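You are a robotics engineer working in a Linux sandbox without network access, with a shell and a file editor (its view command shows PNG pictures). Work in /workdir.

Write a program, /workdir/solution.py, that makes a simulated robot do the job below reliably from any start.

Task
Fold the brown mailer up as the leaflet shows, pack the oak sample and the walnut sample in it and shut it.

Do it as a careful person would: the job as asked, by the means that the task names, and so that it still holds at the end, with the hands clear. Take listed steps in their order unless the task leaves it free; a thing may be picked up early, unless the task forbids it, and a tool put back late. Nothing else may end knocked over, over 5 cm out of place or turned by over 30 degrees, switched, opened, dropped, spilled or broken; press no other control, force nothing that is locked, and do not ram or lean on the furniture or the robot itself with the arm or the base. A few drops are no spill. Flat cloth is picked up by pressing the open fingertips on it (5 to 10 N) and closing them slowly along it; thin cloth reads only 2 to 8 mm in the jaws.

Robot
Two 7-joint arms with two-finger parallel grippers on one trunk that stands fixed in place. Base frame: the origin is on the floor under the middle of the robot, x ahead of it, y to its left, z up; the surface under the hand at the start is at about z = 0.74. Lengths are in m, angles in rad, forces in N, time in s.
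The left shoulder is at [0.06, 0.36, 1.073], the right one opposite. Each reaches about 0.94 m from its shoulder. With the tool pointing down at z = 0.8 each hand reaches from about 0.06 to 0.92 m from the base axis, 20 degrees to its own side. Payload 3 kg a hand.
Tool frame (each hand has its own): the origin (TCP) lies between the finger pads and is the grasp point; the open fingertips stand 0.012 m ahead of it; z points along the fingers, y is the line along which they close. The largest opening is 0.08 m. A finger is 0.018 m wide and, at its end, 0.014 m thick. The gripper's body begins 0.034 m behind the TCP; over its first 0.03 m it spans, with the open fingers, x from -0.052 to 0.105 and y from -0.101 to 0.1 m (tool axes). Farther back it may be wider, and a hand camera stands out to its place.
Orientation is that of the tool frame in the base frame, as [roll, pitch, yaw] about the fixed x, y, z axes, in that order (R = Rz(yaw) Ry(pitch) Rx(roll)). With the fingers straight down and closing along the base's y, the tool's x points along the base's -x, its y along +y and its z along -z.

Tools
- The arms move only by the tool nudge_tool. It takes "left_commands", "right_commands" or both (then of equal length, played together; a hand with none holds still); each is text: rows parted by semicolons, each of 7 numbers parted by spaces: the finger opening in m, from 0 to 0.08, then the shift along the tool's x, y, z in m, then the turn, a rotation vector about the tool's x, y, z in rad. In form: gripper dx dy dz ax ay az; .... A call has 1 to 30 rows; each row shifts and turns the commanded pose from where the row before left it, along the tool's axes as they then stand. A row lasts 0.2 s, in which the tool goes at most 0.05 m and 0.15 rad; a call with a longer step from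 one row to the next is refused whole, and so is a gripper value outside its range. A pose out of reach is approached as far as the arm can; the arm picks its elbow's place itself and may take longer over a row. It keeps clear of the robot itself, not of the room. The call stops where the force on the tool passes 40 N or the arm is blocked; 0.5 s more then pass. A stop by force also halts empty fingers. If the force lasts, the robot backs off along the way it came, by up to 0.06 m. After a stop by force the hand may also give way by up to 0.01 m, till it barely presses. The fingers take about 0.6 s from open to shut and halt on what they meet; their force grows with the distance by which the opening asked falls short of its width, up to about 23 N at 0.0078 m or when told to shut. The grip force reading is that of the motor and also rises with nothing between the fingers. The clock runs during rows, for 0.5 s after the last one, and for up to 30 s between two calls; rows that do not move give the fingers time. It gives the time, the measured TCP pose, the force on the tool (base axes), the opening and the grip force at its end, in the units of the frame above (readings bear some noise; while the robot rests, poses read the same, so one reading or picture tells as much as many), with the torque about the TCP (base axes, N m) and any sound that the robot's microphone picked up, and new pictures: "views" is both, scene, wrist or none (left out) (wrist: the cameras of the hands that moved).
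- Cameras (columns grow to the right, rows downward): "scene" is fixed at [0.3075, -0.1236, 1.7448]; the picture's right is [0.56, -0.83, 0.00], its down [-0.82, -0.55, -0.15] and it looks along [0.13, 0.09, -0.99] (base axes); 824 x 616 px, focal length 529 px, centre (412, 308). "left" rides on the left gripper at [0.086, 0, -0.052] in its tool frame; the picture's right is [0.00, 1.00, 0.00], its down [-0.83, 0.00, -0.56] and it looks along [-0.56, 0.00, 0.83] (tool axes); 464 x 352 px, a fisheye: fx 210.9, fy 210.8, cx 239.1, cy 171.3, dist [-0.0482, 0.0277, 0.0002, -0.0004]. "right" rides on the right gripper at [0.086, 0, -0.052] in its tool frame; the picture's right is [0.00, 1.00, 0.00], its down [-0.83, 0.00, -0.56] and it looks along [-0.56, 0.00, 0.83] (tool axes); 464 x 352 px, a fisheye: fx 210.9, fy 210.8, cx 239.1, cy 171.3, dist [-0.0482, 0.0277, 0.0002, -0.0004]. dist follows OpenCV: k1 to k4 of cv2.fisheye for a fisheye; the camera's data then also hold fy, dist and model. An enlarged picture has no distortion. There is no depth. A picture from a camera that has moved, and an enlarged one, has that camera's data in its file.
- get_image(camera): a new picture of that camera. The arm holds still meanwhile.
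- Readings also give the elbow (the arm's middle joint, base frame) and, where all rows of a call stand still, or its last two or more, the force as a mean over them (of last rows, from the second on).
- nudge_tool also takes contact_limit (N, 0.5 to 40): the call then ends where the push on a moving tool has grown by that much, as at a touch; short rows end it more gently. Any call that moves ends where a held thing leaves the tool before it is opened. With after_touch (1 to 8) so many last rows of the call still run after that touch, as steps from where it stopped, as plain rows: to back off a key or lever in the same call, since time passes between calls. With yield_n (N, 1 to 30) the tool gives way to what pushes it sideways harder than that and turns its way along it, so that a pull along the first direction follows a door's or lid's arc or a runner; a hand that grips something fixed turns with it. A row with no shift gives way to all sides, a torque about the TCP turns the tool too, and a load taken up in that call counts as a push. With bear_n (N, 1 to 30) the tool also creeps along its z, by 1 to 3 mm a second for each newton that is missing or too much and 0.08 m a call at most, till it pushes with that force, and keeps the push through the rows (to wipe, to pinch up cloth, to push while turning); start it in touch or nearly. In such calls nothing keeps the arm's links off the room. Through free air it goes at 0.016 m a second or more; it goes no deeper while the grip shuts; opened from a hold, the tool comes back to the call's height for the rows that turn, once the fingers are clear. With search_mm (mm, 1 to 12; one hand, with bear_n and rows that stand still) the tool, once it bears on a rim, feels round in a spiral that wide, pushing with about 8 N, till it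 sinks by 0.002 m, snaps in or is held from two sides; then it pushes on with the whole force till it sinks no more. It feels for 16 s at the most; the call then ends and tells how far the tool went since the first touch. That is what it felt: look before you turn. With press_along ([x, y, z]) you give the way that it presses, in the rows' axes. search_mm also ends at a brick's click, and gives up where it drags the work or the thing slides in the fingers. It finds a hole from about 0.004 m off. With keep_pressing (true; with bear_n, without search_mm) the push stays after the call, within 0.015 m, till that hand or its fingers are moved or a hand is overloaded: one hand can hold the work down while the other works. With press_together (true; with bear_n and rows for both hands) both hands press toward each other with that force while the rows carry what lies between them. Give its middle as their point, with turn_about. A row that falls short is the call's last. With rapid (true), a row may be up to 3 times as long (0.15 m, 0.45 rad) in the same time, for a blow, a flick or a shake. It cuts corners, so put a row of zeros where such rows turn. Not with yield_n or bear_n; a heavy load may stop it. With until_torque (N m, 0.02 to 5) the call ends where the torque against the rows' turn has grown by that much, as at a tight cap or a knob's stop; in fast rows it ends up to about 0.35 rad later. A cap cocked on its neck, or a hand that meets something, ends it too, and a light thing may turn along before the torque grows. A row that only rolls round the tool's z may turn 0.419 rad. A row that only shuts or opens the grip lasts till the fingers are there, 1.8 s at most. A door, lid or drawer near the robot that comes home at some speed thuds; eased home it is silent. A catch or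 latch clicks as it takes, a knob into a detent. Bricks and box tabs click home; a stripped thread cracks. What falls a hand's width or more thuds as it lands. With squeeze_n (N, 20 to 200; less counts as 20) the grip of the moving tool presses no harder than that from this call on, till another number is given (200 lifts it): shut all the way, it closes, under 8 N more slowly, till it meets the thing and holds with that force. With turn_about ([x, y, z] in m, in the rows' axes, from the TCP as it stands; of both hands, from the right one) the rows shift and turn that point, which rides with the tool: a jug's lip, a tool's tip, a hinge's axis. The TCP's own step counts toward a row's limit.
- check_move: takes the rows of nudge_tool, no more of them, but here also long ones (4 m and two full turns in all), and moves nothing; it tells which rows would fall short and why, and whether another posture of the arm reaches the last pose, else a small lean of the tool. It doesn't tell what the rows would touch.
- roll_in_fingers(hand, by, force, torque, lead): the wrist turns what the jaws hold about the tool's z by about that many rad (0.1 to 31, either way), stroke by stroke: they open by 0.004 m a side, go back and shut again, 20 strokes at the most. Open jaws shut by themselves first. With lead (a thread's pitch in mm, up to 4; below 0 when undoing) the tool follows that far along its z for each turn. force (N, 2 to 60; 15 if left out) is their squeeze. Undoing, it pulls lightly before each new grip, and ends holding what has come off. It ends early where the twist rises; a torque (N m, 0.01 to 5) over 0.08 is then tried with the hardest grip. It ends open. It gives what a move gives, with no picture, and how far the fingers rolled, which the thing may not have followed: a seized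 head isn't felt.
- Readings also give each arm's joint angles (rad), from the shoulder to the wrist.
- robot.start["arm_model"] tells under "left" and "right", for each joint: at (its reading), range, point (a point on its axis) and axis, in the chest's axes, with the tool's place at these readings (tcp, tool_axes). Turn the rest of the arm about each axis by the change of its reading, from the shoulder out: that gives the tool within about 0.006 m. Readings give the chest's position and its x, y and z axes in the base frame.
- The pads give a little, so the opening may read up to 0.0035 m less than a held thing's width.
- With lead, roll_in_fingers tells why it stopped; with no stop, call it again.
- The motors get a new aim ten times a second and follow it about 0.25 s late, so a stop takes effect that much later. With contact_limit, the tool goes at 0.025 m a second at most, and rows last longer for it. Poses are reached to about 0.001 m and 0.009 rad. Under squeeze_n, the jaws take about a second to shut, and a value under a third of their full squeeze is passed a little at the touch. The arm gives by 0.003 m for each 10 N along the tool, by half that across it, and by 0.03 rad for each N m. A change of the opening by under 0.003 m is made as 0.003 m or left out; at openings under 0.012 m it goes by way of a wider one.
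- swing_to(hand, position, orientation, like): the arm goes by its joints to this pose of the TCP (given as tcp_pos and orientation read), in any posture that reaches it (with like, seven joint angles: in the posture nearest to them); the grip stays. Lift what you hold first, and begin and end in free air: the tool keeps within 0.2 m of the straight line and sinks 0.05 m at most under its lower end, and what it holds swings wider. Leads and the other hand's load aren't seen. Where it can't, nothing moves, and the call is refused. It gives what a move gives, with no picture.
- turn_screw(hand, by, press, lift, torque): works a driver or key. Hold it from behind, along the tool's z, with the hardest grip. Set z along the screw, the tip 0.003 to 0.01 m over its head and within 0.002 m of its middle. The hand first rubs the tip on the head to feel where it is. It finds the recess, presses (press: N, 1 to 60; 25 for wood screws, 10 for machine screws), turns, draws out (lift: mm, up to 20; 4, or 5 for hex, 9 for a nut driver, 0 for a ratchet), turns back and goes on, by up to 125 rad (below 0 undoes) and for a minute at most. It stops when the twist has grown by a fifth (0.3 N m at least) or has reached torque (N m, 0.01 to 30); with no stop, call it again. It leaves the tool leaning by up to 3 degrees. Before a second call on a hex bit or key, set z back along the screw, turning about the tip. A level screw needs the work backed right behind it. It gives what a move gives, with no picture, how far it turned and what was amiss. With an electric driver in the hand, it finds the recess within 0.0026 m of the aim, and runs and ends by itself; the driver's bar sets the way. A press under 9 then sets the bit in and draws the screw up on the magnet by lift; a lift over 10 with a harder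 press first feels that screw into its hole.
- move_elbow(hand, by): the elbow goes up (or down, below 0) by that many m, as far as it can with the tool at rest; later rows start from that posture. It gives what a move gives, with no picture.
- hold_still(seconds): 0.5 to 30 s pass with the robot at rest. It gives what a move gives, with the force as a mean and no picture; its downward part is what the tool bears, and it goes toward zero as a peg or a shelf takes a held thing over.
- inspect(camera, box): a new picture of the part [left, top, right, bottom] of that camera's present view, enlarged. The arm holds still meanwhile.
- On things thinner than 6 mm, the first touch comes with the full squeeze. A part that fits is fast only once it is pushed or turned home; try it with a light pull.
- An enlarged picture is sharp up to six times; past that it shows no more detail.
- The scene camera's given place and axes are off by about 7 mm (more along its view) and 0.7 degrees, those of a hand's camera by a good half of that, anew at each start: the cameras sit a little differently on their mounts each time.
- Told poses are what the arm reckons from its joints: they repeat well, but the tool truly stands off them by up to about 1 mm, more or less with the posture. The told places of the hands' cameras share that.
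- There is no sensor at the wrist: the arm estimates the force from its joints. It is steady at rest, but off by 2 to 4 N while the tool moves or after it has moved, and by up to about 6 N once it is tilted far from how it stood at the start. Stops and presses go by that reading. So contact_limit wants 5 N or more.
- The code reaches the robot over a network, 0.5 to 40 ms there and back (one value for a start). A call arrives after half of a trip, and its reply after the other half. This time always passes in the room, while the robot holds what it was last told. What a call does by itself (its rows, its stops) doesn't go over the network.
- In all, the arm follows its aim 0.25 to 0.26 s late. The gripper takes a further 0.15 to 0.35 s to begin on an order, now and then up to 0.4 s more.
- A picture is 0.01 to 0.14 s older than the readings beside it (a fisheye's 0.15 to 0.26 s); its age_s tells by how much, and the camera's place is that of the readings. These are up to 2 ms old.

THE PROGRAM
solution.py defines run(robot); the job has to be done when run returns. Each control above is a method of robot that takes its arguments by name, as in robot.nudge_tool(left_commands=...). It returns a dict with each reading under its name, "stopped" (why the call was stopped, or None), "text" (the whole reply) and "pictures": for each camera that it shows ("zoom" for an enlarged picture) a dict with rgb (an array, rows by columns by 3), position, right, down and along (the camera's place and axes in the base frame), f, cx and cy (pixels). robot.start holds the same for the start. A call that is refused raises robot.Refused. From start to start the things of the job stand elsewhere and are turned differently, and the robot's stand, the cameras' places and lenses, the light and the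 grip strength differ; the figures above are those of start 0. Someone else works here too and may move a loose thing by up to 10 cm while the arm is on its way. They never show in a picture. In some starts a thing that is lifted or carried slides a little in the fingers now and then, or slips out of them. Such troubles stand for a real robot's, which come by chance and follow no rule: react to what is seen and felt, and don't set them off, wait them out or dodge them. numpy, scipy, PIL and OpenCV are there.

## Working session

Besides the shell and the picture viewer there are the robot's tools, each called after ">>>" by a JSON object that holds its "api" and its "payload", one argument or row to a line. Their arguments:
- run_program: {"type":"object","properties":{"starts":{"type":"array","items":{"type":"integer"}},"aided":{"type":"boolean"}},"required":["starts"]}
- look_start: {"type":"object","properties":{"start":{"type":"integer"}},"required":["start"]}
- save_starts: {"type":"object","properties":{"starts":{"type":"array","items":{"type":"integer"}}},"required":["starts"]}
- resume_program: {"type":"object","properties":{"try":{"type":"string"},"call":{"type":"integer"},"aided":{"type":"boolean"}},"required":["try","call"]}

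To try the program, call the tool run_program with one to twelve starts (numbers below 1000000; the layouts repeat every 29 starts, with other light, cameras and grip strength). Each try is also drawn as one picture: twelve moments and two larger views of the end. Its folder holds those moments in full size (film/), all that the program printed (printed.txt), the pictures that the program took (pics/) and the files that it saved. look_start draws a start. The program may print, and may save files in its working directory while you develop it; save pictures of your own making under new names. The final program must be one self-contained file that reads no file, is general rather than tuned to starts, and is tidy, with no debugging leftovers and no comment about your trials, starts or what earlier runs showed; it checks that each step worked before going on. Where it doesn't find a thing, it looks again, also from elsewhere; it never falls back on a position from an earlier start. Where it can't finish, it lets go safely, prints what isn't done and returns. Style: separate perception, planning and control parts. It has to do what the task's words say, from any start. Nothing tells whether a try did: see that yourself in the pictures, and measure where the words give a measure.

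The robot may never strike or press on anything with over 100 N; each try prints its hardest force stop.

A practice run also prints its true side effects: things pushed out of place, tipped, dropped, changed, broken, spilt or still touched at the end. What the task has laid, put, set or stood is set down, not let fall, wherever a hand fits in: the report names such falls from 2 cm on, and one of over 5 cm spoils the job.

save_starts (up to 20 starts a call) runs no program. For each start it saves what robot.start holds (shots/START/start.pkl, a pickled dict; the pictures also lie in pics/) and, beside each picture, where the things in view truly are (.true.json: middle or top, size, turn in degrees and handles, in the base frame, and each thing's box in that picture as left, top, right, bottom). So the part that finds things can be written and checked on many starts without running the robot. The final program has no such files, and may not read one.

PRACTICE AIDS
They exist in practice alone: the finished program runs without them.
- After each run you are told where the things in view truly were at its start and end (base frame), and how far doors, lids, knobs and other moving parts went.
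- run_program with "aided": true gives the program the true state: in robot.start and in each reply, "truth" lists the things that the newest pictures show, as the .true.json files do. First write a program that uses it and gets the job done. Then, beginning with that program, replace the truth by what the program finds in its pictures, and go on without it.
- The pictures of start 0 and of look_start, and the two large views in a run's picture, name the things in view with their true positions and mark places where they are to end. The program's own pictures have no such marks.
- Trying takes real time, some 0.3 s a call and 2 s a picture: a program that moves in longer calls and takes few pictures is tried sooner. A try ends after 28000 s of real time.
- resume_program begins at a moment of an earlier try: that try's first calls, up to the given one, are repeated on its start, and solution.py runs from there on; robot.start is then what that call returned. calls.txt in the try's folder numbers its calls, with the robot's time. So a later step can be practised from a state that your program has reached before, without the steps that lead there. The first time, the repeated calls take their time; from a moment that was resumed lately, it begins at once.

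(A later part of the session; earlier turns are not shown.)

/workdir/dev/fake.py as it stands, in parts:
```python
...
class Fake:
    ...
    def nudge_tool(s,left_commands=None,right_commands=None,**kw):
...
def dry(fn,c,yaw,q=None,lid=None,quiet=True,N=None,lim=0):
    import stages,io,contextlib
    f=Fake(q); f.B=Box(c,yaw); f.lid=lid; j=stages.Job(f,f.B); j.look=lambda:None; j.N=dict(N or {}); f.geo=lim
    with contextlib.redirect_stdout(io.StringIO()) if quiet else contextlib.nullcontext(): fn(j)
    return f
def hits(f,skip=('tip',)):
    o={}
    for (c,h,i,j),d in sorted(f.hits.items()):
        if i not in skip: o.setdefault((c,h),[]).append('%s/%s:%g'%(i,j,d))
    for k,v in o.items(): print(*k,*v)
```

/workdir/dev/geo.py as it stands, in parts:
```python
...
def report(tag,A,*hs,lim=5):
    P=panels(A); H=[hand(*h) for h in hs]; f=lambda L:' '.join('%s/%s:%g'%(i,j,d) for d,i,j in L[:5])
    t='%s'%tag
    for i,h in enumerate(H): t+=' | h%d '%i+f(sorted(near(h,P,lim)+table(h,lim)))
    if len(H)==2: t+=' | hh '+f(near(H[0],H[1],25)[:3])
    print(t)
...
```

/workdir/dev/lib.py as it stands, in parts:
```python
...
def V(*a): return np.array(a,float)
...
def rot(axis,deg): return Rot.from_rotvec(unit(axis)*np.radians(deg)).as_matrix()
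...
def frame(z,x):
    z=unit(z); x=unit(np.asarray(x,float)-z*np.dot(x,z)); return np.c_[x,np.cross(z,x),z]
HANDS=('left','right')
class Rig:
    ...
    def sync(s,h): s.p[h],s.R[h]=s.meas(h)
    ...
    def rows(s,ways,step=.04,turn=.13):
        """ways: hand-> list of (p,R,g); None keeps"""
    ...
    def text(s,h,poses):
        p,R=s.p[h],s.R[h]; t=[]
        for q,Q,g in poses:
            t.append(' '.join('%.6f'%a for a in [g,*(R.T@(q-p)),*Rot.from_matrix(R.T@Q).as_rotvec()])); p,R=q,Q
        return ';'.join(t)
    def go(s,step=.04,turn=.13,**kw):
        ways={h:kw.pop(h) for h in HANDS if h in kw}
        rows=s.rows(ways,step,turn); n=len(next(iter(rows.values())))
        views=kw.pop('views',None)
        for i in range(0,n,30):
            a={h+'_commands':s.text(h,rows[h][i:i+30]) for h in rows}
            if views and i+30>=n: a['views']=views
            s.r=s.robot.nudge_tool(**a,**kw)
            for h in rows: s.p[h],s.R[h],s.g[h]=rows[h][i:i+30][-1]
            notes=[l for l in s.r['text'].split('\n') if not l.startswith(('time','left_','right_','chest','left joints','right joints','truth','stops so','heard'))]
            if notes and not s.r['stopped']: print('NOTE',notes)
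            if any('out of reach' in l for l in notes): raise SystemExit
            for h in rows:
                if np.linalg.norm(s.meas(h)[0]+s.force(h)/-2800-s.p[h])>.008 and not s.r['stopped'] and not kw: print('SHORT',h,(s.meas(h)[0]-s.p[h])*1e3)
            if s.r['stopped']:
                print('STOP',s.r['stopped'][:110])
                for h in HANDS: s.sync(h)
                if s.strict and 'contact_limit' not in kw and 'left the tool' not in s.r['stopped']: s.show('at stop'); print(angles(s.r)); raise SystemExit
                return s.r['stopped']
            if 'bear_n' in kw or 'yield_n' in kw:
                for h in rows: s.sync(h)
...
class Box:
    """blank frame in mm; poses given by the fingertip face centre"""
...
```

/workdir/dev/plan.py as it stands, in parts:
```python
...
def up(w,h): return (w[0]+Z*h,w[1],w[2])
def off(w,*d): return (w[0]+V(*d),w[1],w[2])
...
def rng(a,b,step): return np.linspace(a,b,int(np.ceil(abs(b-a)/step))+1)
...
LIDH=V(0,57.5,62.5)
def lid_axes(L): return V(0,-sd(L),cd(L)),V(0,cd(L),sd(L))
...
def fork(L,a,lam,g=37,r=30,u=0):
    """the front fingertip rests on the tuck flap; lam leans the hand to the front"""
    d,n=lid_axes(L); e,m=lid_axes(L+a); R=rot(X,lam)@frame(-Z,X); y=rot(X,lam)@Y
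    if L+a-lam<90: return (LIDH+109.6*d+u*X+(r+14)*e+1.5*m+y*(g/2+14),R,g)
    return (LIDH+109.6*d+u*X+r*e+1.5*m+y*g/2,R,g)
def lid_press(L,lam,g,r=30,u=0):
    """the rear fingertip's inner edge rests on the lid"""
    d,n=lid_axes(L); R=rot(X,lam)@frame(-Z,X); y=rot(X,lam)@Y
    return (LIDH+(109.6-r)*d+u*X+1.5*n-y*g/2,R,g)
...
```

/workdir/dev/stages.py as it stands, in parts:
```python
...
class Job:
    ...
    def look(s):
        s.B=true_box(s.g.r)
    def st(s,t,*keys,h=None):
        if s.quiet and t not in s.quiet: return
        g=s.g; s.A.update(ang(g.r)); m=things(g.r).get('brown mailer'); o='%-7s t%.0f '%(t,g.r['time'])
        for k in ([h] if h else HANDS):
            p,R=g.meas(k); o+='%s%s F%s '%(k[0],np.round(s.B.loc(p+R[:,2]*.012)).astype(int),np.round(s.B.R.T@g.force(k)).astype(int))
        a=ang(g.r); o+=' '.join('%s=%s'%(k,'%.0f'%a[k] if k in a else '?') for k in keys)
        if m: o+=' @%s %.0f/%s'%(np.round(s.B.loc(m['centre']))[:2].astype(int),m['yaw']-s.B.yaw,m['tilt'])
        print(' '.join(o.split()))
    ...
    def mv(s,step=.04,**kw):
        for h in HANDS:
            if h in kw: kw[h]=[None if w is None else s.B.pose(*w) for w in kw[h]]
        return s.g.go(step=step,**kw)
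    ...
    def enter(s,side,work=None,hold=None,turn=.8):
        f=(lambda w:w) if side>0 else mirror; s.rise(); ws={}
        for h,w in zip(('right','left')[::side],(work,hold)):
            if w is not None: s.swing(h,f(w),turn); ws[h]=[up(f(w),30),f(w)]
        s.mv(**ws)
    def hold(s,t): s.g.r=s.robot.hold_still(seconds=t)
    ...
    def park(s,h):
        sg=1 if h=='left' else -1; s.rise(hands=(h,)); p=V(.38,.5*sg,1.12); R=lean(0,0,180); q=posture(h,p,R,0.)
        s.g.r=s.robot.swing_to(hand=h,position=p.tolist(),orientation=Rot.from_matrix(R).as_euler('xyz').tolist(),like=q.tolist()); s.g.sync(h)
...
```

>>> {"api": "resume_program", "payload": {
  "try": "071_start0",
  "call": 192,
  "aided": true
}}

```text
start 0: the program ran to its end; ended at 577 s after 36 calls; force stops 0; side effects: none; picture: runs/072_start0/film.png
truly, at the start (base frame, m): brown mailer middle [0.397, 0.05, 0.741], turned -93.0 degrees; oak sample middle [0.394, -0.258, 0.748], turned 83.0 degrees; brown mailer inside top [0.401, 0.05, 0.743], turned -93.0 degrees; walnut sample middle [0.621, -0.184, 0.748], turned -27.0 degrees; brown mailer left lid wing middle [0.576, 0.144, 0.741], turned to 0.0 degrees (shut 90.0, open 0.0); brown mailer left back ear middle [0.49, 0.159, 0.741], turned to 0.0 degrees (shut 90.0, open 0.0); brown mailer lid middle [0.569, 0.039, 0.741], turned to -0.0 degrees (shut 90.0, open 0.0); brown mailer back wall middle [0.484, 0.045, 0.741], turned to -0.0 degrees (shut 90.0, open 0.0); brown mailer tuck flap middle [0.651, 0.034, 0.741], turned to -0.0 degrees (shut 90.0, open 0.0); brown mailer left outer wall middle [0.405, 0.174, 0.741], turned to -0.0 degrees (shut 90.0, open 0.0); brown mailer left wall top middle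 [0.407, 0.207, 0.741], turned to 0.0 degrees (shut 90.0, open 0.0); brown mailer left inner wall middle [0.409, 0.241, 0.741], turned to 0.0 degrees (shut 90.0, open 0.0); end bracket middle [0.525, -0.438, 0.757], turned 5.0 degrees; brown mailer right lid wing middle [0.564, -0.065, 0.741], turned to 0.0 degrees (shut 90.0, open 0.0); brown mailer right back ear middle [0.476, -0.07, 0.741], turned to 0.0 degrees (shut 90.0, open 0.0); brown mailer left front ear middle [0.319, 0.17, 0.741], turned to -0.0 degrees (shut 90.0, open 0.0)
truly, at the end (base frame, m): brown mailer middle [0.606, 0.096, 0.742], turned -93.0 degrees; oak sample middle [0.609, 0.125, 0.752], turned -4.0 degrees; brown mailer inside top [0.61, 0.096, 0.743], turned -93.0 degrees; walnut sample middle [0.604, 0.065, 0.752], turned -2.0 degrees; brown mailer tuck flap middle [0.547, 0.099, 0.855], turned to 60.3 degrees (shut 90.0, open 0.0); brown mailer lid middle [0.616, 0.096, 0.835], turned to 53.1 degrees (shut 90.0, open 0.0); brown mailer left lid wing middle [0.607, 0.179, 0.817], turned to 88.1 degrees (shut 90.0, open 0.0); brown mailer right lid wing middle [0.599, 0.013, 0.817], turned to 87.9 degrees (shut 90.0, open 0.0); brown mailer front wall middle [0.55, 0.099, 0.772], turned to 91.0 degrees (shut 90.0, open 0.0); brown mailer left wall top middle [0.61, 0.186, 0.802], turned to 93.9 degrees (shut 90.0, open 0.0); brown mailer right wall top middle [0.601, 0.006, 0.802], turned to 94.9 degrees (shut 90.0, open 0.0); brown mailer left front ear middle [0.579, 0.188, 0.77], turned to 89.5 degrees (shut 90.0, open 0.0); brown mailer right inner wall middle [0.602, 0.009, 0.772], turned to 85.4 degrees (shut 90.0, open 0.0); brown mailer left outer wall middle [0.611, 0.189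, 0.772], turned to 89.6 degrees (shut 90.0, open 0.0); brown mailer right outer wall middle [0.601, 0.003, 0.772], turned to 89.6 degrees (shut 90.0, open 0.0); brown mailer back wall middle [0.662, 0.093, 0.772], turned to 91.2 degrees (shut 90.0, open 0.0)
truly, parts that move: brown mailer left lid wing turns from 90 (shut) to 0 (open) degrees: 0 at the start, 0 to 140.5 on the way, 88.1 at the end; brown mailer left back ear turns from 90 (shut) to 0 (open) degrees: 0 at the start, 0 to 0 on the way, 0 at the end; brown mailer lid turns from 90 (shut) to 0 (open) degrees: -0 at the start, -0 to 86.1 on the way, 53.1 at the end; brown mailer back wall turns from 90 (shut) to 0 (open) degrees: -0 at the start, -0 to 91.3 on the way, 91.2 at the end; brown mailer tuck flap turns from 90 (shut) to 0 (open) degrees: -0 at the start, -0 to 106.5 on the way, 60.3 at the end; brown mailer left outer wall turns from 90 (shut) to 0 (open) degrees: -0 at the start, -0 to 90.4 on the way, 89.6 at the end; brown mailer left wall top turns from 90 (shut) to 0 (open) degrees: 0 at the start, 0 to 95 on the way, 93.9 at the end; brown mailer left inner wall turns from 90 (shut) to 0 (open) degrees: 0 at the start, 0 to 98.3 on the way, 85.4 at the end
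press 13 15
home t511 r[ 89 -42 68] F[ 2 -3 16] rwt=80 riw=99 row=90 rlw=82 @[0 0] 0/0
home t512 r[ 91 -102 148] F[ 1 -2 1] rwt=80 riw=99 row=90 rlw=82 @[ 0 -1] 0/0
press 15 15
home t524 l[-90 -42 68] F[-3 1 16] lwt=84 liw=95 low=90 llw=82 @[ 0 -1] 0/0
home t526 l[ -90 -101 148] F[-1 1 -1] lwt=84 liw=95 low=90 llw=82 @[ 0 -1] 0/0
at t537 r[ 0 34 210] F[ 2 -3 1] lid=9 tf=0 llw=82 rlw=82 fw=90 @[0 0] 0/0
0.0025
top t541 r[ -1 -4 175] F[ 3 -2 3] lid=27 tf=40 llw=82 rlw=82 fw=90 @[ 0 72] -1/15
held t548 r[ -1 -4 175] F[ 2 -2 1] lid=26 tf=40 llw=82 rlw=82 fw=90 @[ 0 72] -1/15
open t550 r[ -1 3 192] F[ 4 -1 1] lid=19 tf=19 llw=82 rlw=82 fw=90 @[ 0 70] -1/16
rel t554 r[ 1 0 260] F[ 1 -2 0] lid=10 tf=19 llw=82 rlw=82 fw=90 @[ 0 68] -1/0
at t555 r[ 0 56 219] F[ 1 -1 0] lid=10 tf=19 llw=82 rlw=82 rwt=80 lwt=84 @[0 0] -1/0
20 t559 r[ 0 16 162] F[1 0 8] lid=28 tf=53 llw=82 rlw=83 rwt=84 lwt=84 @[0 0] -1/0
28 t562 r[ 0 1 146] F[ 2 -3 9] lid=30 tf=90 llw=84 rlw=84 rwt=95 lwt=95 @[0 1] 0/0
35 t564 r[ -1 -4 133] F[ 1 0 10] lid=30 tf=105 llw=84 rlw=84 rwt=95 lwt=95 @[0 2] 0/0
STOP stopped in row 8 (right hand): the held thing left the tool; the commanded pose is now the measured one
55 t566 r[ 0 -19 114] F[ 2 -2 2] lid=46 tf=106 llw=88 rlw=88 rwt=95 lwt=95 @[1 3] -1/0
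STOP stopped in row 1 (right hand): the held thing left the tool; the commanded pose is now the measured one
67 t567 r[ -1 -21 113] F[ 2 -3 4] lid=47 tf=103 llw=88 rlw=88 rwt=95 lwt=95 @[1 3] -1/0
open t569 r[ 0 -43 76] F[ 3 -1 1] lid=68 tf=75 llw=88 rlw=88 rwt=95 lwt=95 @[1 8] -1/0
92 t572 r[ 0 -50 49] F[ 5 -4 13] lid=86 tf=53 llw=88 rlw=88 rwt=95 lwt=95 @[1 8] -1/0
held t575 r[ 0 -50 49] F[ 5 -4 13] lid=86 tf=53 llw=88 rlw=88 rwt=95 lwt=95 @[1 8] -1/0
end t577 r[ 0 -50 166] F[ 2 -1 0] lid=53 tf=60 llw=88 rlw=88 rwt=95 lwt=94 @[1 8] -1/0
```

```bash
cd /workdir; python3 - <<'E'
p='dev/lib.py'; t=open(p).read()
a=t.index("        views=kw.pop('views',None)"); b=t.index("            notes=[l for")
t=t[:a]+'''        views=kw.pop('views',None); i=-30
        while i+30<n:
            i+=30
            a={h+'_commands':s.text(h,rows[h][i:i+30]) for h in rows}
            if views and i+30>=n: a['views']=views
            s.r=s.robot.nudge_tool(**a,**kw)
            if s.r['stopped'] and 'left the tool' in s.r['stopped']:
                k=int(s.r['stopped'].split('row')[1].split()[0]); print('left the tool, row',k)
                for h in HANDS: s.sync(h)
                i+=k-1-30; continue
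            for h in rows: s.p[h],s.R[h],s.g[h]=rows[h][i:i+30][-1]
'''+t[b:]
open(p,'w').write(t)
E
cat >> dev/stages.py <<'E'
    def shut(s,h='right',L0=9,du=0,dv=0):
        K=('lid','tf','llw','rlw','rwt','lwt'); w=off(fork(L0,0,0,50),0,14,0); s.enter(1,work=w,turn=.5); s.st('at',*K,h=h)
        path=lambda P:[off(fork(*p),du,dv,0) for A,B in zip(P,P[1:]) for p in np.linspace(A,B,5)[1:]]
        for P in (((L0-3,0,0,50),(18,1,0,50),(27,4,0,50)),((27,4,0,50),(28,20,0,50),(28,40,0,50)),((28,40,0,50),(28,60,0,50),(28,80,0,50)),((28,80,0,50),(29,95,0,45),(35,111,0,37)),((35,111,0),(45,112,10),(55,112,20)),((55,112,20),(61,112,26),(67,112,32))):
            s.mv(right=path(P),step=.007,views='wrist'); s.st('%d/%d'%P[-1][:2],*K,h=h)
        s.mv(right=[lid_press(68,32,g) for g in (42,48,54,60,66,66)],views='wrist'); s.st('open',*K,h=h)
        s.mv(right=[lid_press(L,32,66) for L in rng(70,92,2)],step=.004,views='wrist'); s.st('92',*K,h=h); s.hold(2); s.st('held',*K,h=h)
        s.mv(right=[up(lid_press(90,32,66),10),up(lid_press(90,32,66),120)],step=.02,views='both'); s.st('end',*K,h=h)
E
cat > solution.py <<'E'
import sys; sys.path.insert(0,'/workdir/dev')
from stages import *
def run(robot):
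    s=Job(robot,Box((.5266,.1016),-91)); s.look()
    s.park('left'); s.shut()
E
grep -n -A3 "def fork" dev/plan.py
```

```text
130:def fork(L,a,lam,g=37,r=30,u=0):
131-    """the front fingertip rests on the tuck flap; lam leans the hand to the front"""
132-    d,n=lid_axes(L); e,m=lid_axes(L+a); R=rot(X,lam)@frame(-Z,X); y=rot(X,lam)@Y
133-    if L+a-lam<90: return (LIDH+109.6*d+u*X+(r+14)*e+1.5*m+y*(g/2+14),R,g)
```

>>> {"api": "resume_program", "payload": {
  "try": "071_start0",
  "call": 192,
  "aided": true
}}

```text
start 0: the program ran to its end; ended at 532 s after 13 calls; force stops 1, the hardest at 43 N; side effects: mailer front is still touched; mailer lid is still touched; mailer flap is still touched; picture: runs/073_start0/film.png
truly, at the start (base frame, m): brown mailer middle [0.397, 0.05, 0.741], turned -93.0 degrees; oak sample middle [0.394, -0.258, 0.748], turned 83.0 degrees; brown mailer inside top [0.401, 0.05, 0.743], turned -93.0 degrees; walnut sample middle [0.621, -0.184, 0.748], turned -27.0 degrees; brown mailer left lid wing middle [0.576, 0.144, 0.741], turned to 0.0 degrees (shut 90.0, open 0.0); brown mailer left back ear middle [0.49, 0.159, 0.741], turned to 0.0 degrees (shut 90.0, open 0.0); brown mailer lid middle [0.569, 0.039, 0.741], turned to -0.0 degrees (shut 90.0, open 0.0); brown mailer back wall middle [0.484, 0.045, 0.741], turned to -0.0 degrees (shut 90.0, open 0.0); brown mailer tuck flap middle [0.651, 0.034, 0.741], turned to -0.0 degrees (shut 90.0, open 0.0); brown mailer left outer wall middle [0.405, 0.174, 0.741], turned to -0.0 degrees (shut 90.0, open 0.0); brown mailer left wall top middle [0.407, 0.207, 0.741], turned to 0.0 degrees (shut 90.0, open 0.0); brown mailer left inner wall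 middle [0.409, 0.241, 0.741], turned to 0.0 degrees (shut 90.0, open 0.0); end bracket middle [0.525, -0.438, 0.757], turned 5.0 degrees; brown mailer right lid wing middle [0.564, -0.065, 0.741], turned to 0.0 degrees (shut 90.0, open 0.0); brown mailer right back ear middle [0.476, -0.07, 0.741], turned to 0.0 degrees (shut 90.0, open 0.0); brown mailer left front ear middle [0.319, 0.17, 0.741], turned to -0.0 degrees (shut 90.0, open 0.0)
truly, at the end (base frame, m): brown mailer middle [0.507, 0.102, 0.741], turned -92.0 degrees; oak sample middle [0.513, 0.132, 0.751], turned -4.0 degrees; walnut sample middle [0.51, 0.071, 0.751], turned -3.0 degrees; brown mailer tuck flap middle [0.461, 0.104, 0.84], turned to 100.7 degrees (shut 90.0, open 0.0); brown mailer lid middle [0.517, 0.102, 0.834], turned to 54.0 degrees (shut 90.0, open 0.0); brown mailer front wall middle [0.45, 0.105, 0.772], turned to 90.2 degrees (shut 90.0, open 0.0); brown mailer right lid wing middle [0.5, 0.02, 0.816], turned to 88.1 degrees (shut 90.0, open 0.0); brown mailer left lid wing middle [0.507, 0.185, 0.816], turned to 88.1 degrees (shut 90.0, open 0.0); brown mailer right wall top middle [0.503, 0.012, 0.802], turned to 93.6 degrees (shut 90.0, open 0.0); brown mailer left wall top middle [0.511, 0.193, 0.802], turned to 93.7 degrees (shut 90.0, open 0.0); brown mailer back wall middle [0.563, 0.1, 0.772], turned to 91.3 degrees (shut 90.0, open 0.0); brown mailer right inner wall middle [0.503, 0.016, 0.772], turned to 85.7 degrees (shut 90.0, open 0.0); brown mailer right front ear middle [0.472, 0.014, 0.771], turned to 89.5 degrees (shut 90.0, open 0.0); brown mailer right outer wall middle [0.503, 0.009, 0.772], turned to 89.6 degrees (shut 90.0, open 0.0); brown mailer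 left outer wall middle [0.511, 0.196, 0.772], turned to 89.6 degrees (shut 90.0, open 0.0); red sanding drum middle [0.543, 0.443, 0.75], turned 90.0 degrees
truly, parts that move: brown mailer left lid wing turns from 90 (shut) to 0 (open) degrees: 0 at the start, 0 to 88.1 on the way, 88.1 at the end; brown mailer left back ear turns from 90 (shut) to 0 (open) degrees: 0 at the start, 0 to 0 on the way, 0 at the end; brown mailer lid turns from 90 (shut) to 0 (open) degrees: -0 at the start, -0 to 54 on the way, 54 at the end; brown mailer back wall turns from 90 (shut) to 0 (open) degrees: -0 at the start, -0 to 91.3 on the way, 91.3 at the end; brown mailer tuck flap turns from 90 (shut) to 0 (open) degrees: -0 at the start, -0 to 139.1 on the way, 100.7 at the end; brown mailer left outer wall turns from 90 (shut) to 0 (open) degrees: -0 at the start, -0 to 89.6 on the way, 89.6 at the end; brown mailer left wall top turns from 90 (shut) to 0 (open) degrees: 0 at the start, 0 to 93.7 on the way, 93.7 at the end; brown mailer left inner wall turns from 90 (shut) to 0 (open) degrees: 0 at the start, 0 to 98.2 on the way, 85.6 at the end
at t512 r[ 0 88 216] F[ 2 -2 1] lid=9 tf=0 llw=82 rlw=82 rwt=80 lwt=81 @[0 0] 0/0
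27/4 t516 r[ 0 26 200] F[ 1 -1 1] lid=24 tf=4 llw=82 rlw=82 rwt=80 lwt=81 @[-1 -3] 0/0
28/40 t518 r[ 0 6 181] F[ 2 -3 8] lid=26 tf=30 llw=82 rlw=82 rwt=80 lwt=81 @[-1 -5] 0/0
28/80 t520 r[ -1 2 155] F[ 2 -4 7] lid=26 tf=74 llw=82 rlw=83 rwt=80 lwt=81 @[-1 -3] 0/0
35/111 t522 r[ 0 -2 135] F[ 1 1 10] lid=27 tf=110 llw=82 rlw=82 rwt=81 lwt=82 @[-1 -1] 0/0
55/112 t524 r[ 0 -20 110] F[ 2 2 12] lid=29 tf=139 llw=83 rlw=83 rwt=87 lwt=88 @[ -1 -27] 0/0
67/112 t527 r[ -1 -31 92] F[ 1 -3 8] lid=50 tf=138 llw=88 rlw=88 rwt=95 lwt=94 @[ -2 -25] 0/0
open t530 r[ -1 -42 80] F[1 0 6] lid=53 tf=101 llw=88 rlw=88 rwt=94 lwt=94 @[ 0 -22] 0/0
STOP stopped in row 9 (right hand): the force on the tool passed its limit at 43 N (the readings are from after the
at stop    t=532.0 | l z1.1202 err(mm)[0. 0. 0.] a0.000 F[ 0.5  1.5 -0.9] w0.0265 | r z0.8296 err(mm)[0. 0. 0.] a0.000 F[-1.9 -2.6  8.1] w0.0665
bw=91 fw=90 liw=86 llw=88 low=90 lwt=94 lid=54 rfe=90 riw=86 rlw=88 row=90 rwt=94 tf=101 @[0.507, 0.102, 0.741] -92.0 tilt 0
```

```bash
cd /workdir; cat >> dev/plan.py <<'E'
def ridge(L,g=46,depth=45,u=0):
    """the fold between lid and tuck flap lies between the fingers, depth mm behind their tips"""
    d,n=lid_axes(L); R=rot(X,L-25.5)@frame(-Z,X); return (LIDH+109.6*d+u*X+depth*R[:,2],R,g)
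E
cat >> dev/stages.py <<'E'
    def crease(s,h='right',L0=9,dv=0):
        K=('lid','tf','llw','rlw','rwt','lwt'); w=off(fork(L0,0,0,50),0,14,0); s.enter(1,work=w,turn=.5)
        path=lambda P:[off(fork(*p),0,dv,0) for A,B in zip(P,P[1:]) for p in np.linspace(A,B,5)[1:]]
        for P in (((L0-3,0,0,50),(18,1,0,50),(26,4,0,50),(27,20,0,50),(27,40,0,50)),((27,40,0,50),(27,60,0,50),(27,80,0,50),(27,100,0,46))):
            s.mv(right=path(P),step=.007,views='wrist'); s.st('%d/%d'%P[-1][:2],*K,h=h)
        s.mv(right=[off(ridge(28,46,46),0,dv,0)],step=.005,views='wrist'); s.st('deep',*K,h=h)
        for a,b in ((28,36),(38,46),(48,60)):
            s.mv(right=[off(ridge(L,46,48),0,dv,0) for L in rng(a,b,2)],step=.006,views='wrist'); s.st('%d'%b,*K,h=h)
        s.hold(5)
        s.mv(right=[ridge(L,46,45) for L in rng(57,42,3)]+[ridge(42,80,44)]*3,views='wrist'); s.st('open',*K,h=h); s.g.sync(h)
        s.mv(right=[ridge(40,80,20),ridge(38,80,-15),(V(0,0,230),frame(-Z,X),44)],step=.015,views='both'); s.st('rel',*K,h=h); s.look()
    def shut(s,L0,a0,h='right',a=115,g=35):
        K=('lid','tf','llw','rlw'); w=fork(L0,a0,0,44); s.mv(right=[up(w,35),up(w,8)]); s.st('at',*K,h=h)
        path=lambda P:[fork(*p) for A,B in zip(P,P[1:]) for p in np.linspace(A,B,5)[1:]]; L1=L0+7
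        for P in (((L0,a0,0,44),(L0+3,100,3,42),(L1,a,L1-35,g)),((L1,a,L1-35,g),(58,a,23,g),(67,a,32,g))):
            s.mv(right=path(P),step=.005,views='wrist'); s.st('%d/%d'%P[-1][:2],*K,h=h)
        s.mv(right=[lid_press(68,32,g) for g in (42,48,54,60,66,66)],views='wrist'); s.st('open',*K,h=h)
        s.mv(right=[lid_press(L,32,66) for L in rng(70,92,2)],step=.004,views='wrist'); s.st('92',*K,h=h); s.hold(2)
        s.mv(right=[up(lid_press(90,32,66),10),up(lid_press(90,32,66),120)],step=.02,views='both'); s.st('end',*K,h=h)
E
cat > solution.py <<'E'
import sys; sys.path.insert(0,'/workdir/dev')
from stages import *
def run(robot):
    s=Job(robot,Box((.5266,.1016),-91)); s.look()
    s.park('left'); s.crease(); s.shut(s.A['lid']+1,s.A['tf'])
E
cd dev; python3 - <<'E'
from fake import *
from plan import *
def fn(j):
    j.N=dict(fw=90,bw=90,row=90,rwt=81,riw=98,low=90,lwt=81,liw=98); j.park('left'); j.crease(); j.shut(38,78)
f=dry(fn,(.5266,.1016),-91); print(f.worst,f.t)
E
```

```text
{'lim': (0.48, 'l4', 4), 'gap': (297, 'l6', 'plate', 1), 'lid': (999,), 'err': (0, 'r', 20), 'trunk': (999,)} 48.0
```

>>> {"api": "resume_program", "payload": {
  "try": "071_start0",
  "call": 192,
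  "aided": true
}}

```text
start 0: the program ran to its end; ended at 554 s after 21 calls; force stops 0; side effects: none; picture: runs/074_start0/film.png
truly, at the start (base frame, m): brown mailer middle [0.397, 0.05, 0.741], turned -93.0 degrees; oak sample middle [0.394, -0.258, 0.748], turned 83.0 degrees; brown mailer inside top [0.401, 0.05, 0.743], turned -93.0 degrees; walnut sample middle [0.621, -0.184, 0.748], turned -27.0 degrees; brown mailer left lid wing middle [0.576, 0.144, 0.741], turned to 0.0 degrees (shut 90.0, open 0.0); brown mailer left back ear middle [0.49, 0.159, 0.741], turned to 0.0 degrees (shut 90.0, open 0.0); brown mailer lid middle [0.569, 0.039, 0.741], turned to -0.0 degrees (shut 90.0, open 0.0); brown mailer back wall middle [0.484, 0.045, 0.741], turned to -0.0 degrees (shut 90.0, open 0.0); brown mailer tuck flap middle [0.651, 0.034, 0.741], turned to -0.0 degrees (shut 90.0, open 0.0); brown mailer left outer wall middle [0.405, 0.174, 0.741], turned to -0.0 degrees (shut 90.0, open 0.0); brown mailer left wall top middle [0.407, 0.207, 0.741], turned to 0.0 degrees (shut 90.0, open 0.0); brown mailer left inner wall middle [0.409, 0.241, 0.741], turned to 0.0 degrees (shut 90.0, open 0.0); end bracket middle [0.525, -0.438, 0.757], turned 5.0 degrees; brown mailer right lid wing middle [0.564, -0.065, 0.741], turned to 0.0 degrees (shut 90.0, open 0.0); brown mailer right back ear middle [0.476, -0.07, 0.741], turned to 0.0 degrees (shut 90.0, open 0.0); brown mailer left front ear middle [0.319, 0.17, 0.741], turned to -0.0 degrees (shut 90.0, open 0.0)
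truly, at the end (base frame, m): brown mailer middle [0.543, 0.101, 0.741], turned -92.0 degrees; oak sample middle [0.548, 0.131, 0.751], turned -3.0 degrees; walnut sample middle [0.544, 0.068, 0.751], turned -2.0 degrees; brown mailer tuck flap middle [0.486, 0.103, 0.854], turned to 65.2 degrees (shut 90.0, open 0.0); brown mailer lid middle [0.554, 0.1, 0.835], turned to 52.8 degrees (shut 90.0, open 0.0); brown mailer right lid wing middle [0.537, 0.018, 0.817], turned to 88.1 degrees (shut 90.0, open 0.0); brown mailer left lid wing middle [0.544, 0.183, 0.817], turned to 88.1 degrees (shut 90.0, open 0.0); brown mailer front wall middle [0.488, 0.103, 0.772], turned to 91.0 degrees (shut 90.0, open 0.0); brown mailer right wall top middle [0.54, 0.01, 0.802], turned to 93.8 degrees (shut 90.0, open 0.0); brown mailer left wall top middle [0.547, 0.191, 0.802], turned to 93.7 degrees (shut 90.0, open 0.0); brown mailer right inner wall middle [0.54, 0.014, 0.772], turned to 85.5 degrees (shut 90.0, open 0.0); brown mailer right outer wall middle [0.54, 0.007, 0.772], turned to 89.6 degrees (shut 90.0, open 0.0); brown mailer left outer wall middle [0.547, 0.194, 0.772], turned to 89.6 degrees (shut 90.0, open 0.0); brown mailer back wall middle [0.599, 0.099, 0.772], turned to 91.2 degrees (shut 90.0, open 0.0); red sanding drum middle [0.543, 0.443, 0.75], turned 90.0 degrees; mailer leaflet middle [0.861, 0.013, 0.873], turned -87.0 degrees
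truly, parts that move: brown mailer left lid wing turns from 90 (shut) to 0 (open) degrees: 0 at the start, 0 to 88.9 on the way, 88.1 at the end; brown mailer left back ear turns from 90 (shut) to 0 (open) degrees: 0 at the start, 0 to 0 on the way, 0 at the end; brown mailer lid turns from 90 (shut) to 0 (open) degrees: -0 at the start, -0 to 86.2 on the way, 52.8 at the end; brown mailer back wall turns from 90 (shut) to 0 (open) degrees: -0 at the start, -0 to 91.3 on the way, 91.2 at the end; brown mailer tuck flap turns from 90 (shut) to 0 (open) degrees: -0 at the start, -0 to 132.7 on the way, 65.2 at the end; brown mailer left outer wall turns from 90 (shut) to 0 (open) degrees: -0 at the start, -0 to 89.6 on the way, 89.6 at the end; brown mailer left wall top turns from 90 (shut) to 0 (open) degrees: 0 at the start, 0 to 95 on the way, 93.7 at the end; brown mailer left inner wall turns from 90 (shut) to 0 (open) degrees: 0 at the start, 0 to 98.2 on the way, 85.6 at the end
27/40 t517 r[ 1 8 182] F[ 0 -2 8] lid=26 tf=29 llw=82 rlw=82 rwt=80 lwt=81 @[ 0 -3] 0/0
27/100 t520 r[ 0 6 147] F[ 2 -2 6] lid=26 tf=93 llw=82 rlw=83 rwt=80 lwt=81 @[-1 1] 0/0
deep t522 r[ 0 11 119] F[ 1 2 11] lid=27 tf=123 llw=82 rlw=82 rwt=81 lwt=81 @[0 8] 0/0
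36 t524 r[ -1 4 111] F[ 2 0 14] lid=28 tf=133 llw=83 rlw=83 rwt=87 lwt=87 @[-1 -2] 0/0
46 t526 r[ -1 0 107] F[ 4 5 26] lid=31 tf=129 llw=84 rlw=84 rwt=95 lwt=95 @[-1 -2] 0/0
60 t528 r[ -1 -11 84] F[ 1 -3 8] lid=56 tf=128 llw=88 rlw=88 rwt=95 lwt=95 @[-1 0] 0/1
open t535 r[ 1 -3 102] F[ 1 -3 1] lid=38 tf=76 llw=87 rlw=87 rwt=94 lwt=94 @[0 5] 0/0
rel t538 r[ 0 0 229] F[ 2 -3 0] lid=31 tf=68 llw=85 rlw=85 rwt=94 lwt=94 @[0 5] 0/0
at t539 r[ 0 -9 158] F[ 1 -1 1] lid=31 tf=68 llw=85 rlw=85 @[0 0] 0/0
39/115 t542 r[ 0 -9 123] F[ 1 -3 4] lid=45 tf=97 llw=88 rlw=88 @[ 0 11] 0/0
67/115 t545 r[ 0 -29 85] F[ 2 -1 3] lid=70 tf=87 llw=88 rlw=88 @[ 0 16] 0/0
open t546 r[ 0 -44 76] F[2 0 1] lid=69 tf=74 llw=88 rlw=88 @[ 1 10] 0/0
92 t549 r[ 0 -50 49] F[ 8 -4 14] lid=86 tf=52 llw=89 rlw=89 @[1 9] 0/0
end t554 r[ 0 -50 165] F[ 3 -2 0] lid=53 tf=65 llw=88 rlw=88 @[0 8] 0/0
```

```bash
cd /workdir; for f in runs/*/calls.txt; do awk -v f=$f '{t=$2; if ($4=="hold_still" && t-p>9) print f,$1,t-p; p=t}' $f; done | awk '{k=$2" "$3; if(!(k in s)){s[k]=1; print}}' | head -20
cat >> dev/plan.py <<'E'
def ridge(L,g=26,depth=33,u=0):
    """the fold between lid and tuck flap lies between the fingers, depth mm behind their tips"""
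    d,n=lid_axes(L); R=rot(X,L-20)@frame(-Z,X); return (LIDH+109.6*d+u*X+depth*R[:,2],R,g)
E
cat >> dev/stages.py <<'E'
    def shut(s,h='right',L0=9,dv=0,dz=0):
        K=('lid','tf','llw','rlw','rwt','lwt'); w=off(fork(L0,0,0,50),0,14,0); s.enter(1,work=w,turn=.5); o=lambda w:off(w,0,dv,dz)
        path=lambda P:[o(fork(*p)) for A,B in zip(P,P[1:]) for p in np.linspace(A,B,5)[1:]]
        for P in (((L0-3,0,0,50),(18,1,0,50),(26,4,0,50),(27,20,0,50),(27,40,0,50),(27,60,0,50),(27,80,0,50),(27,100,0,46)),((27,100,0,46),(27,115,0,36),(27,130,3,28))):
            s.mv(right=path(P),step=.007,views='wrist'); s.st('%d/%d'%P[-1][:2],*K,h=h)
        s.mv(right=[o(ridge(28,26,33))]*2,step=.003,views='wrist'); s.st('deep',*K,h=h)
        for a,b,d in ((29,34,35),(35,40,35),(41,46,35),(48,58,33),(60,71,32)):
            s.mv(right=[o(ridge(L,26,d)) for L in rng(a,b,2)],step=.006,views='wrist'); s.st('%d'%b,*K,h=h)
        s.mv(right=[o(lid_press(72,lam,g,34)) for lam,g in ((48,29),(44,33),(40,38),(36,44),(32,50),(30,56),(30,62),(30,66),(30,66))],views='wrist'); s.st('open',*K,h=h)
        s.mv(right=[o(lid_press(L,30,66,34)) for L in rng(74,93,2)],step=.004,views='wrist'); s.st('93',*K,h=h); s.hold(2)
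        s.mv(right=[up(lid_press(90,30,66,34),10),up(lid_press(90,30,66,34),120)],step=.02,views='both'); s.st('end',*K,h=h)
E
cat > solution.py <<'E'
import sys; sys.path.insert(0,'/workdir/dev')
from stages import *
def run(robot):
    s=Job(robot,Box((.5266,.1016),-91)); s.look()
    s.park('left'); s.shut()
E
cd dev; python3 - <<'E'
from fake import *
from plan import *
import geo
def fn(j):
    j.N=dict(fw=90,bw=90,row=90,rwt=81,riw=98,low=90,lwt=81,liw=98); j.park('left'); j.shut()
f=dry(fn,(.5266,.1016),-91,lim=8); print(f.worst,f.t); hits(f,())
N=dict(fw=90,bw=90,row=90,rwt=81,riw=98,low=90,lwt=81,liw=98,llw=88,rlw=88)
geo.report('r',dict(N,lid=71,tf=140),ridge(71,26,32),lim=10)
for lam,g,a in ((48,29,135),(40,38,122),(32,50,103),(30,66,103)): geo.report('p',dict(N,lid=72,tf=a),lid_press(72,lam,g,34),lim=10)
E
```

```text
runs/008_start10/calls.txt 13 10.6
runs/011_start10/calls.txt 26 10.6
runs/013_start10/calls.txt 28 10.6
runs/014_start10/calls.txt 28 10.5
runs/015_start10/calls.txt 18 10.5
runs/023_start7/calls.txt 20 20.6
runs/024_start7/calls.txt 19 20.5
runs/026_start7/calls.txt 21 20.5
runs/027_start7/calls.txt 20 30.6
runs/028_start7/calls.txt 19 30.5
runs/028_start7/calls.txt 22 30.5
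runs/028_start7/calls.txt 25 30.5
runs/028_start7/calls.txt 26 30.5
runs/028_start7/calls.txt 29 30.5
runs/028_start7/calls.txt 30 30.5
runs/028_start7/calls.txt 31 30.5
runs/028_start7/calls.txt 32 30.5
runs/028_start7/calls.txt 35 30.5
runs/028_start7/calls.txt 36 30.5
runs/028_start7/calls.txt 37 30.6
{'lim': (0.48, 'l4', 4), 'gap': (297, 'l6', 'plate', 1), 'lid': (999,), 'err': (0, 'r', 17), 'trunk': (999,)} 36.2
4 r dia/tf:4.4 tip/tf:-8
5 r body/tf:-29.7 dia/lid:7.6 dia/tf:-11.6 root/tf:-4.7 tip/tf:-5.4
6 r body/tf:-36.7 dia/lid:3.5 dia/tf:2.1 mid/tf:4.3 root/lid:3.2 root/tf:2.1
7 r body/tf:-43.6 dia/lid:3.8 dia/tf:3.5 mid/tf:4.1 root/lid:3.5 root/tf:3.5
8 r body/lid:7.1 body/tf:-46.3 mid/tf:7.9
9 r body/lid:5.3 body/tf:-47.4
10 r body/lid:7.5 body/tf:-34.3
11 r body/tf:-20.9
12 r body/tf:-4.1
13 r dia/fw:5.8 tip/fw:6.9
14 r dia/fw:4.2 tip/fw:-4.2
r | h0 tip+/tf:-1.1 tip-/lid:0.1 dia+/tf:4.4 dia-/lid:5.6 dia+/fw:5.8
p | h0 tip+/tf:-0.4 tip-/lid:0.3 tip+/fw:3.4 dia+/fw:4.2 dia+/tf:5.3
p | h0 tip+/fw:-4.2 tip-/lid:0.3 tip+/tf:2.1 dia+/fw:7.2 dia-/lid:8.8
p | h0 tip+/fw:-1.7 tip-/lid:0.3 tip+/tf:4
p | h0 tip-/lid:0.3
```

>>> {"api": "resume_program", "payload": {
  "try": "071_start0",
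  "call": 192,
  "aided": true
}}

```text
start 0: the program ran to its end; ended at 536 s after 16 calls; force stops 1, the hardest at 42 N; side effects: mailer front is still touched; mailer flap is still touched; mailer lid is still touched; picture: runs/075_start0/film.png
truly, at the start (base frame, m): brown mailer middle [0.397, 0.05, 0.741], turned -93.0 degrees; oak sample middle [0.394, -0.258, 0.748], turned 83.0 degrees; brown mailer inside top [0.401, 0.05, 0.743], turned -93.0 degrees; walnut sample middle [0.621, -0.184, 0.748], turned -27.0 degrees; brown mailer left lid wing middle [0.576, 0.144, 0.741], turned to 0.0 degrees (shut 90.0, open 0.0); brown mailer left back ear middle [0.49, 0.159, 0.741], turned to 0.0 degrees (shut 90.0, open 0.0); brown mailer lid middle [0.569, 0.039, 0.741], turned to -0.0 degrees (shut 90.0, open 0.0); brown mailer back wall middle [0.484, 0.045, 0.741], turned to -0.0 degrees (shut 90.0, open 0.0); brown mailer tuck flap middle [0.651, 0.034, 0.741], turned to -0.0 degrees (shut 90.0, open 0.0); brown mailer left outer wall middle [0.405, 0.174, 0.741], turned to -0.0 degrees (shut 90.0, open 0.0); brown mailer left wall top middle [0.407, 0.207, 0.741], turned to 0.0 degrees (shut 90.0, open 0.0); brown mailer left inner wall middle [0.409, 0.241, 0.741], turned to 0.0 degrees (shut 90.0, open 0.0); end bracket middle [0.525, -0.438, 0.757], turned 5.0 degrees; brown mailer right lid wing middle [0.564, -0.065, 0.741], turned to 0.0 degrees (shut 90.0, open 0.0); brown mailer right back ear middle [0.476, -0.07, 0.741], turned to 0.0 degrees (shut 90.0, open 0.0); brown mailer left front ear middle [0.319, 0.17, 0.741], turned to -0.0 degrees (shut 90.0, open 0.0)
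truly, at the end (base frame, m): brown mailer middle [0.505, 0.103, 0.741], turned -93.0 degrees; oak sample middle [0.511, 0.134, 0.751], turned -3.0 degrees; walnut sample middle [0.508, 0.07, 0.751], turned -3.0 degrees; brown mailer tuck flap middle [0.464, 0.105, 0.829], turned to 115.0 degrees (shut 90.0, open 0.0); brown mailer lid middle [0.514, 0.102, 0.83], turned to 60.9 degrees (shut 90.0, open 0.0); brown mailer front wall middle [0.447, 0.105, 0.772], turned to 87.5 degrees (shut 90.0, open 0.0); brown mailer left lid wing middle [0.506, 0.185, 0.81], turned to 88.2 degrees (shut 90.0, open 0.0); brown mailer right lid wing middle [0.498, 0.02, 0.81], turned to 88.2 degrees (shut 90.0, open 0.0); brown mailer back wall middle [0.561, 0.1, 0.772], turned to 89.6 degrees (shut 90.0, open 0.0); brown mailer left wall top middle [0.509, 0.193, 0.802], turned to 93.8 degrees (shut 90.0, open 0.0); brown mailer right wall top middle [0.5, 0.012, 0.802], turned to 93.7 degrees (shut 90.0, open 0.0); brown mailer left inner wall middle [0.509, 0.189, 0.772], turned to 85.6 degrees (shut 90.0, open 0.0); brown mailer right inner wall middle [0.5, 0.016, 0.772], turned to 85.6 degrees (shut 90.0, open 0.0); brown mailer left front ear middle [0.476, 0.194, 0.772], turned to 89.5 degrees (shut 90.0, open 0.0); brown mailer right front ear middle [0.467, 0.014, 0.772], turned to 89.5 degrees (shut 90.0, open 0.0); brown mailer left outer wall middle [0.509, 0.196, 0.772], turned to 89.6 degrees (shut 90.0, open 0.0)
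truly, parts that move: brown mailer left lid wing turns from 90 (shut) to 0 (open) degrees: 0 at the start, 0 to 88.2 on the way, 88.2 at the end; brown mailer left back ear turns from 90 (shut) to 0 (open) degrees: 0 at the start, 0 to 0 on the way, 0 at the end; brown mailer lid turns from 90 (shut) to 0 (open) degrees: -0 at the start, -0 to 62.6 on the way, 60.9 at the end; brown mailer back wall turns from 90 (shut) to 0 (open) degrees: -0 at the start, -0 to 91.3 on the way, 89.6 at the end; brown mailer tuck flap turns from 90 (shut) to 0 (open) degrees: -0 at the start, -0 to 153.3 on the way, 115 at the end; brown mailer left outer wall turns from 90 (shut) to 0 (open) degrees: -0 at the start, -0 to 89.6 on the way, 89.6 at the end; brown mailer left wall top turns from 90 (shut) to 0 (open) degrees: 0 at the start, 0 to 95.1 on the way, 93.8 at the end; brown mailer left inner wall turns from 90 (shut) to 0 (open) degrees: 0 at the start, 0 to 98.2 on the way, 85.6 at the end
27/100 t520 r[ -1 6 147] F[ 0 -2 6] lid=26 tf=96 llw=82 rlw=83 rwt=80 lwt=81 @[-1 -1] 0/0
27/130 t522 r[ -1 9 138] F[ 1 -2 9] lid=26 tf=117 llw=82 rlw=82 rwt=80 lwt=81 @[-1 7] 0/0
deep t524 r[ -1 12 132] F[ 3 -1 11] lid=27 tf=132 llw=82 rlw=82 rwt=81 lwt=81 @[-1 7] 0/0
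34 t525 r[ -2 7 126] F[ 1 2 12] lid=28 tf=138 llw=82 rlw=83 rwt=84 lwt=84 @[-2 1] -1/0
40 t526 r[ -1 2 120] F[ 2 4 14] lid=28 tf=144 llw=83 rlw=83 rwt=84 lwt=85 @[-2 -7] -1/0
46 t528 r[ -1 -3 114] F[ 1 3 11] lid=28 tf=151 llw=82 rlw=83 rwt=85 lwt=85 @[ -1 -16] -1/0
58 t529 r[ -1 -9 109] F[ 2 8 28] lid=31 tf=153 llw=84 rlw=84 rwt=95 lwt=95 @[ -1 -22] -1/0
71 t531 r[ -1 -21 81] F[ 0 -4 5] lid=63 tf=151 llw=88 rlw=88 rwt=95 lwt=95 @[ -2 -14] -1/0
open t534 r[ -1 -40 76] F[ 4 2 12] lid=60 tf=113 llw=88 rlw=88 rwt=94 lwt=94 @[ 0 -21] -1/1
STOP stopped in row 8 (right hand): the force on the tool passed its limit at 42 N (the readings are from after the
at stop    t=535.8 | l z1.1200 err(mm)[0. 0. 0.] a0.000 F[ 0.7 -0.7 -1. ] w0.0265 | r z0.8274 err(mm)[0. 0. 0.] a0.000 F[-4.1 -4.4  8.9] w0.0653
bw=90 fw=88 lfe=90 liw=86 llw=88 low=90 lwt=94 lid=61 rfe=90 riw=86 rlw=88 rwt=94 tf=115 @[0.505, 0.103, 0.741] -93.0 tilt 0
```

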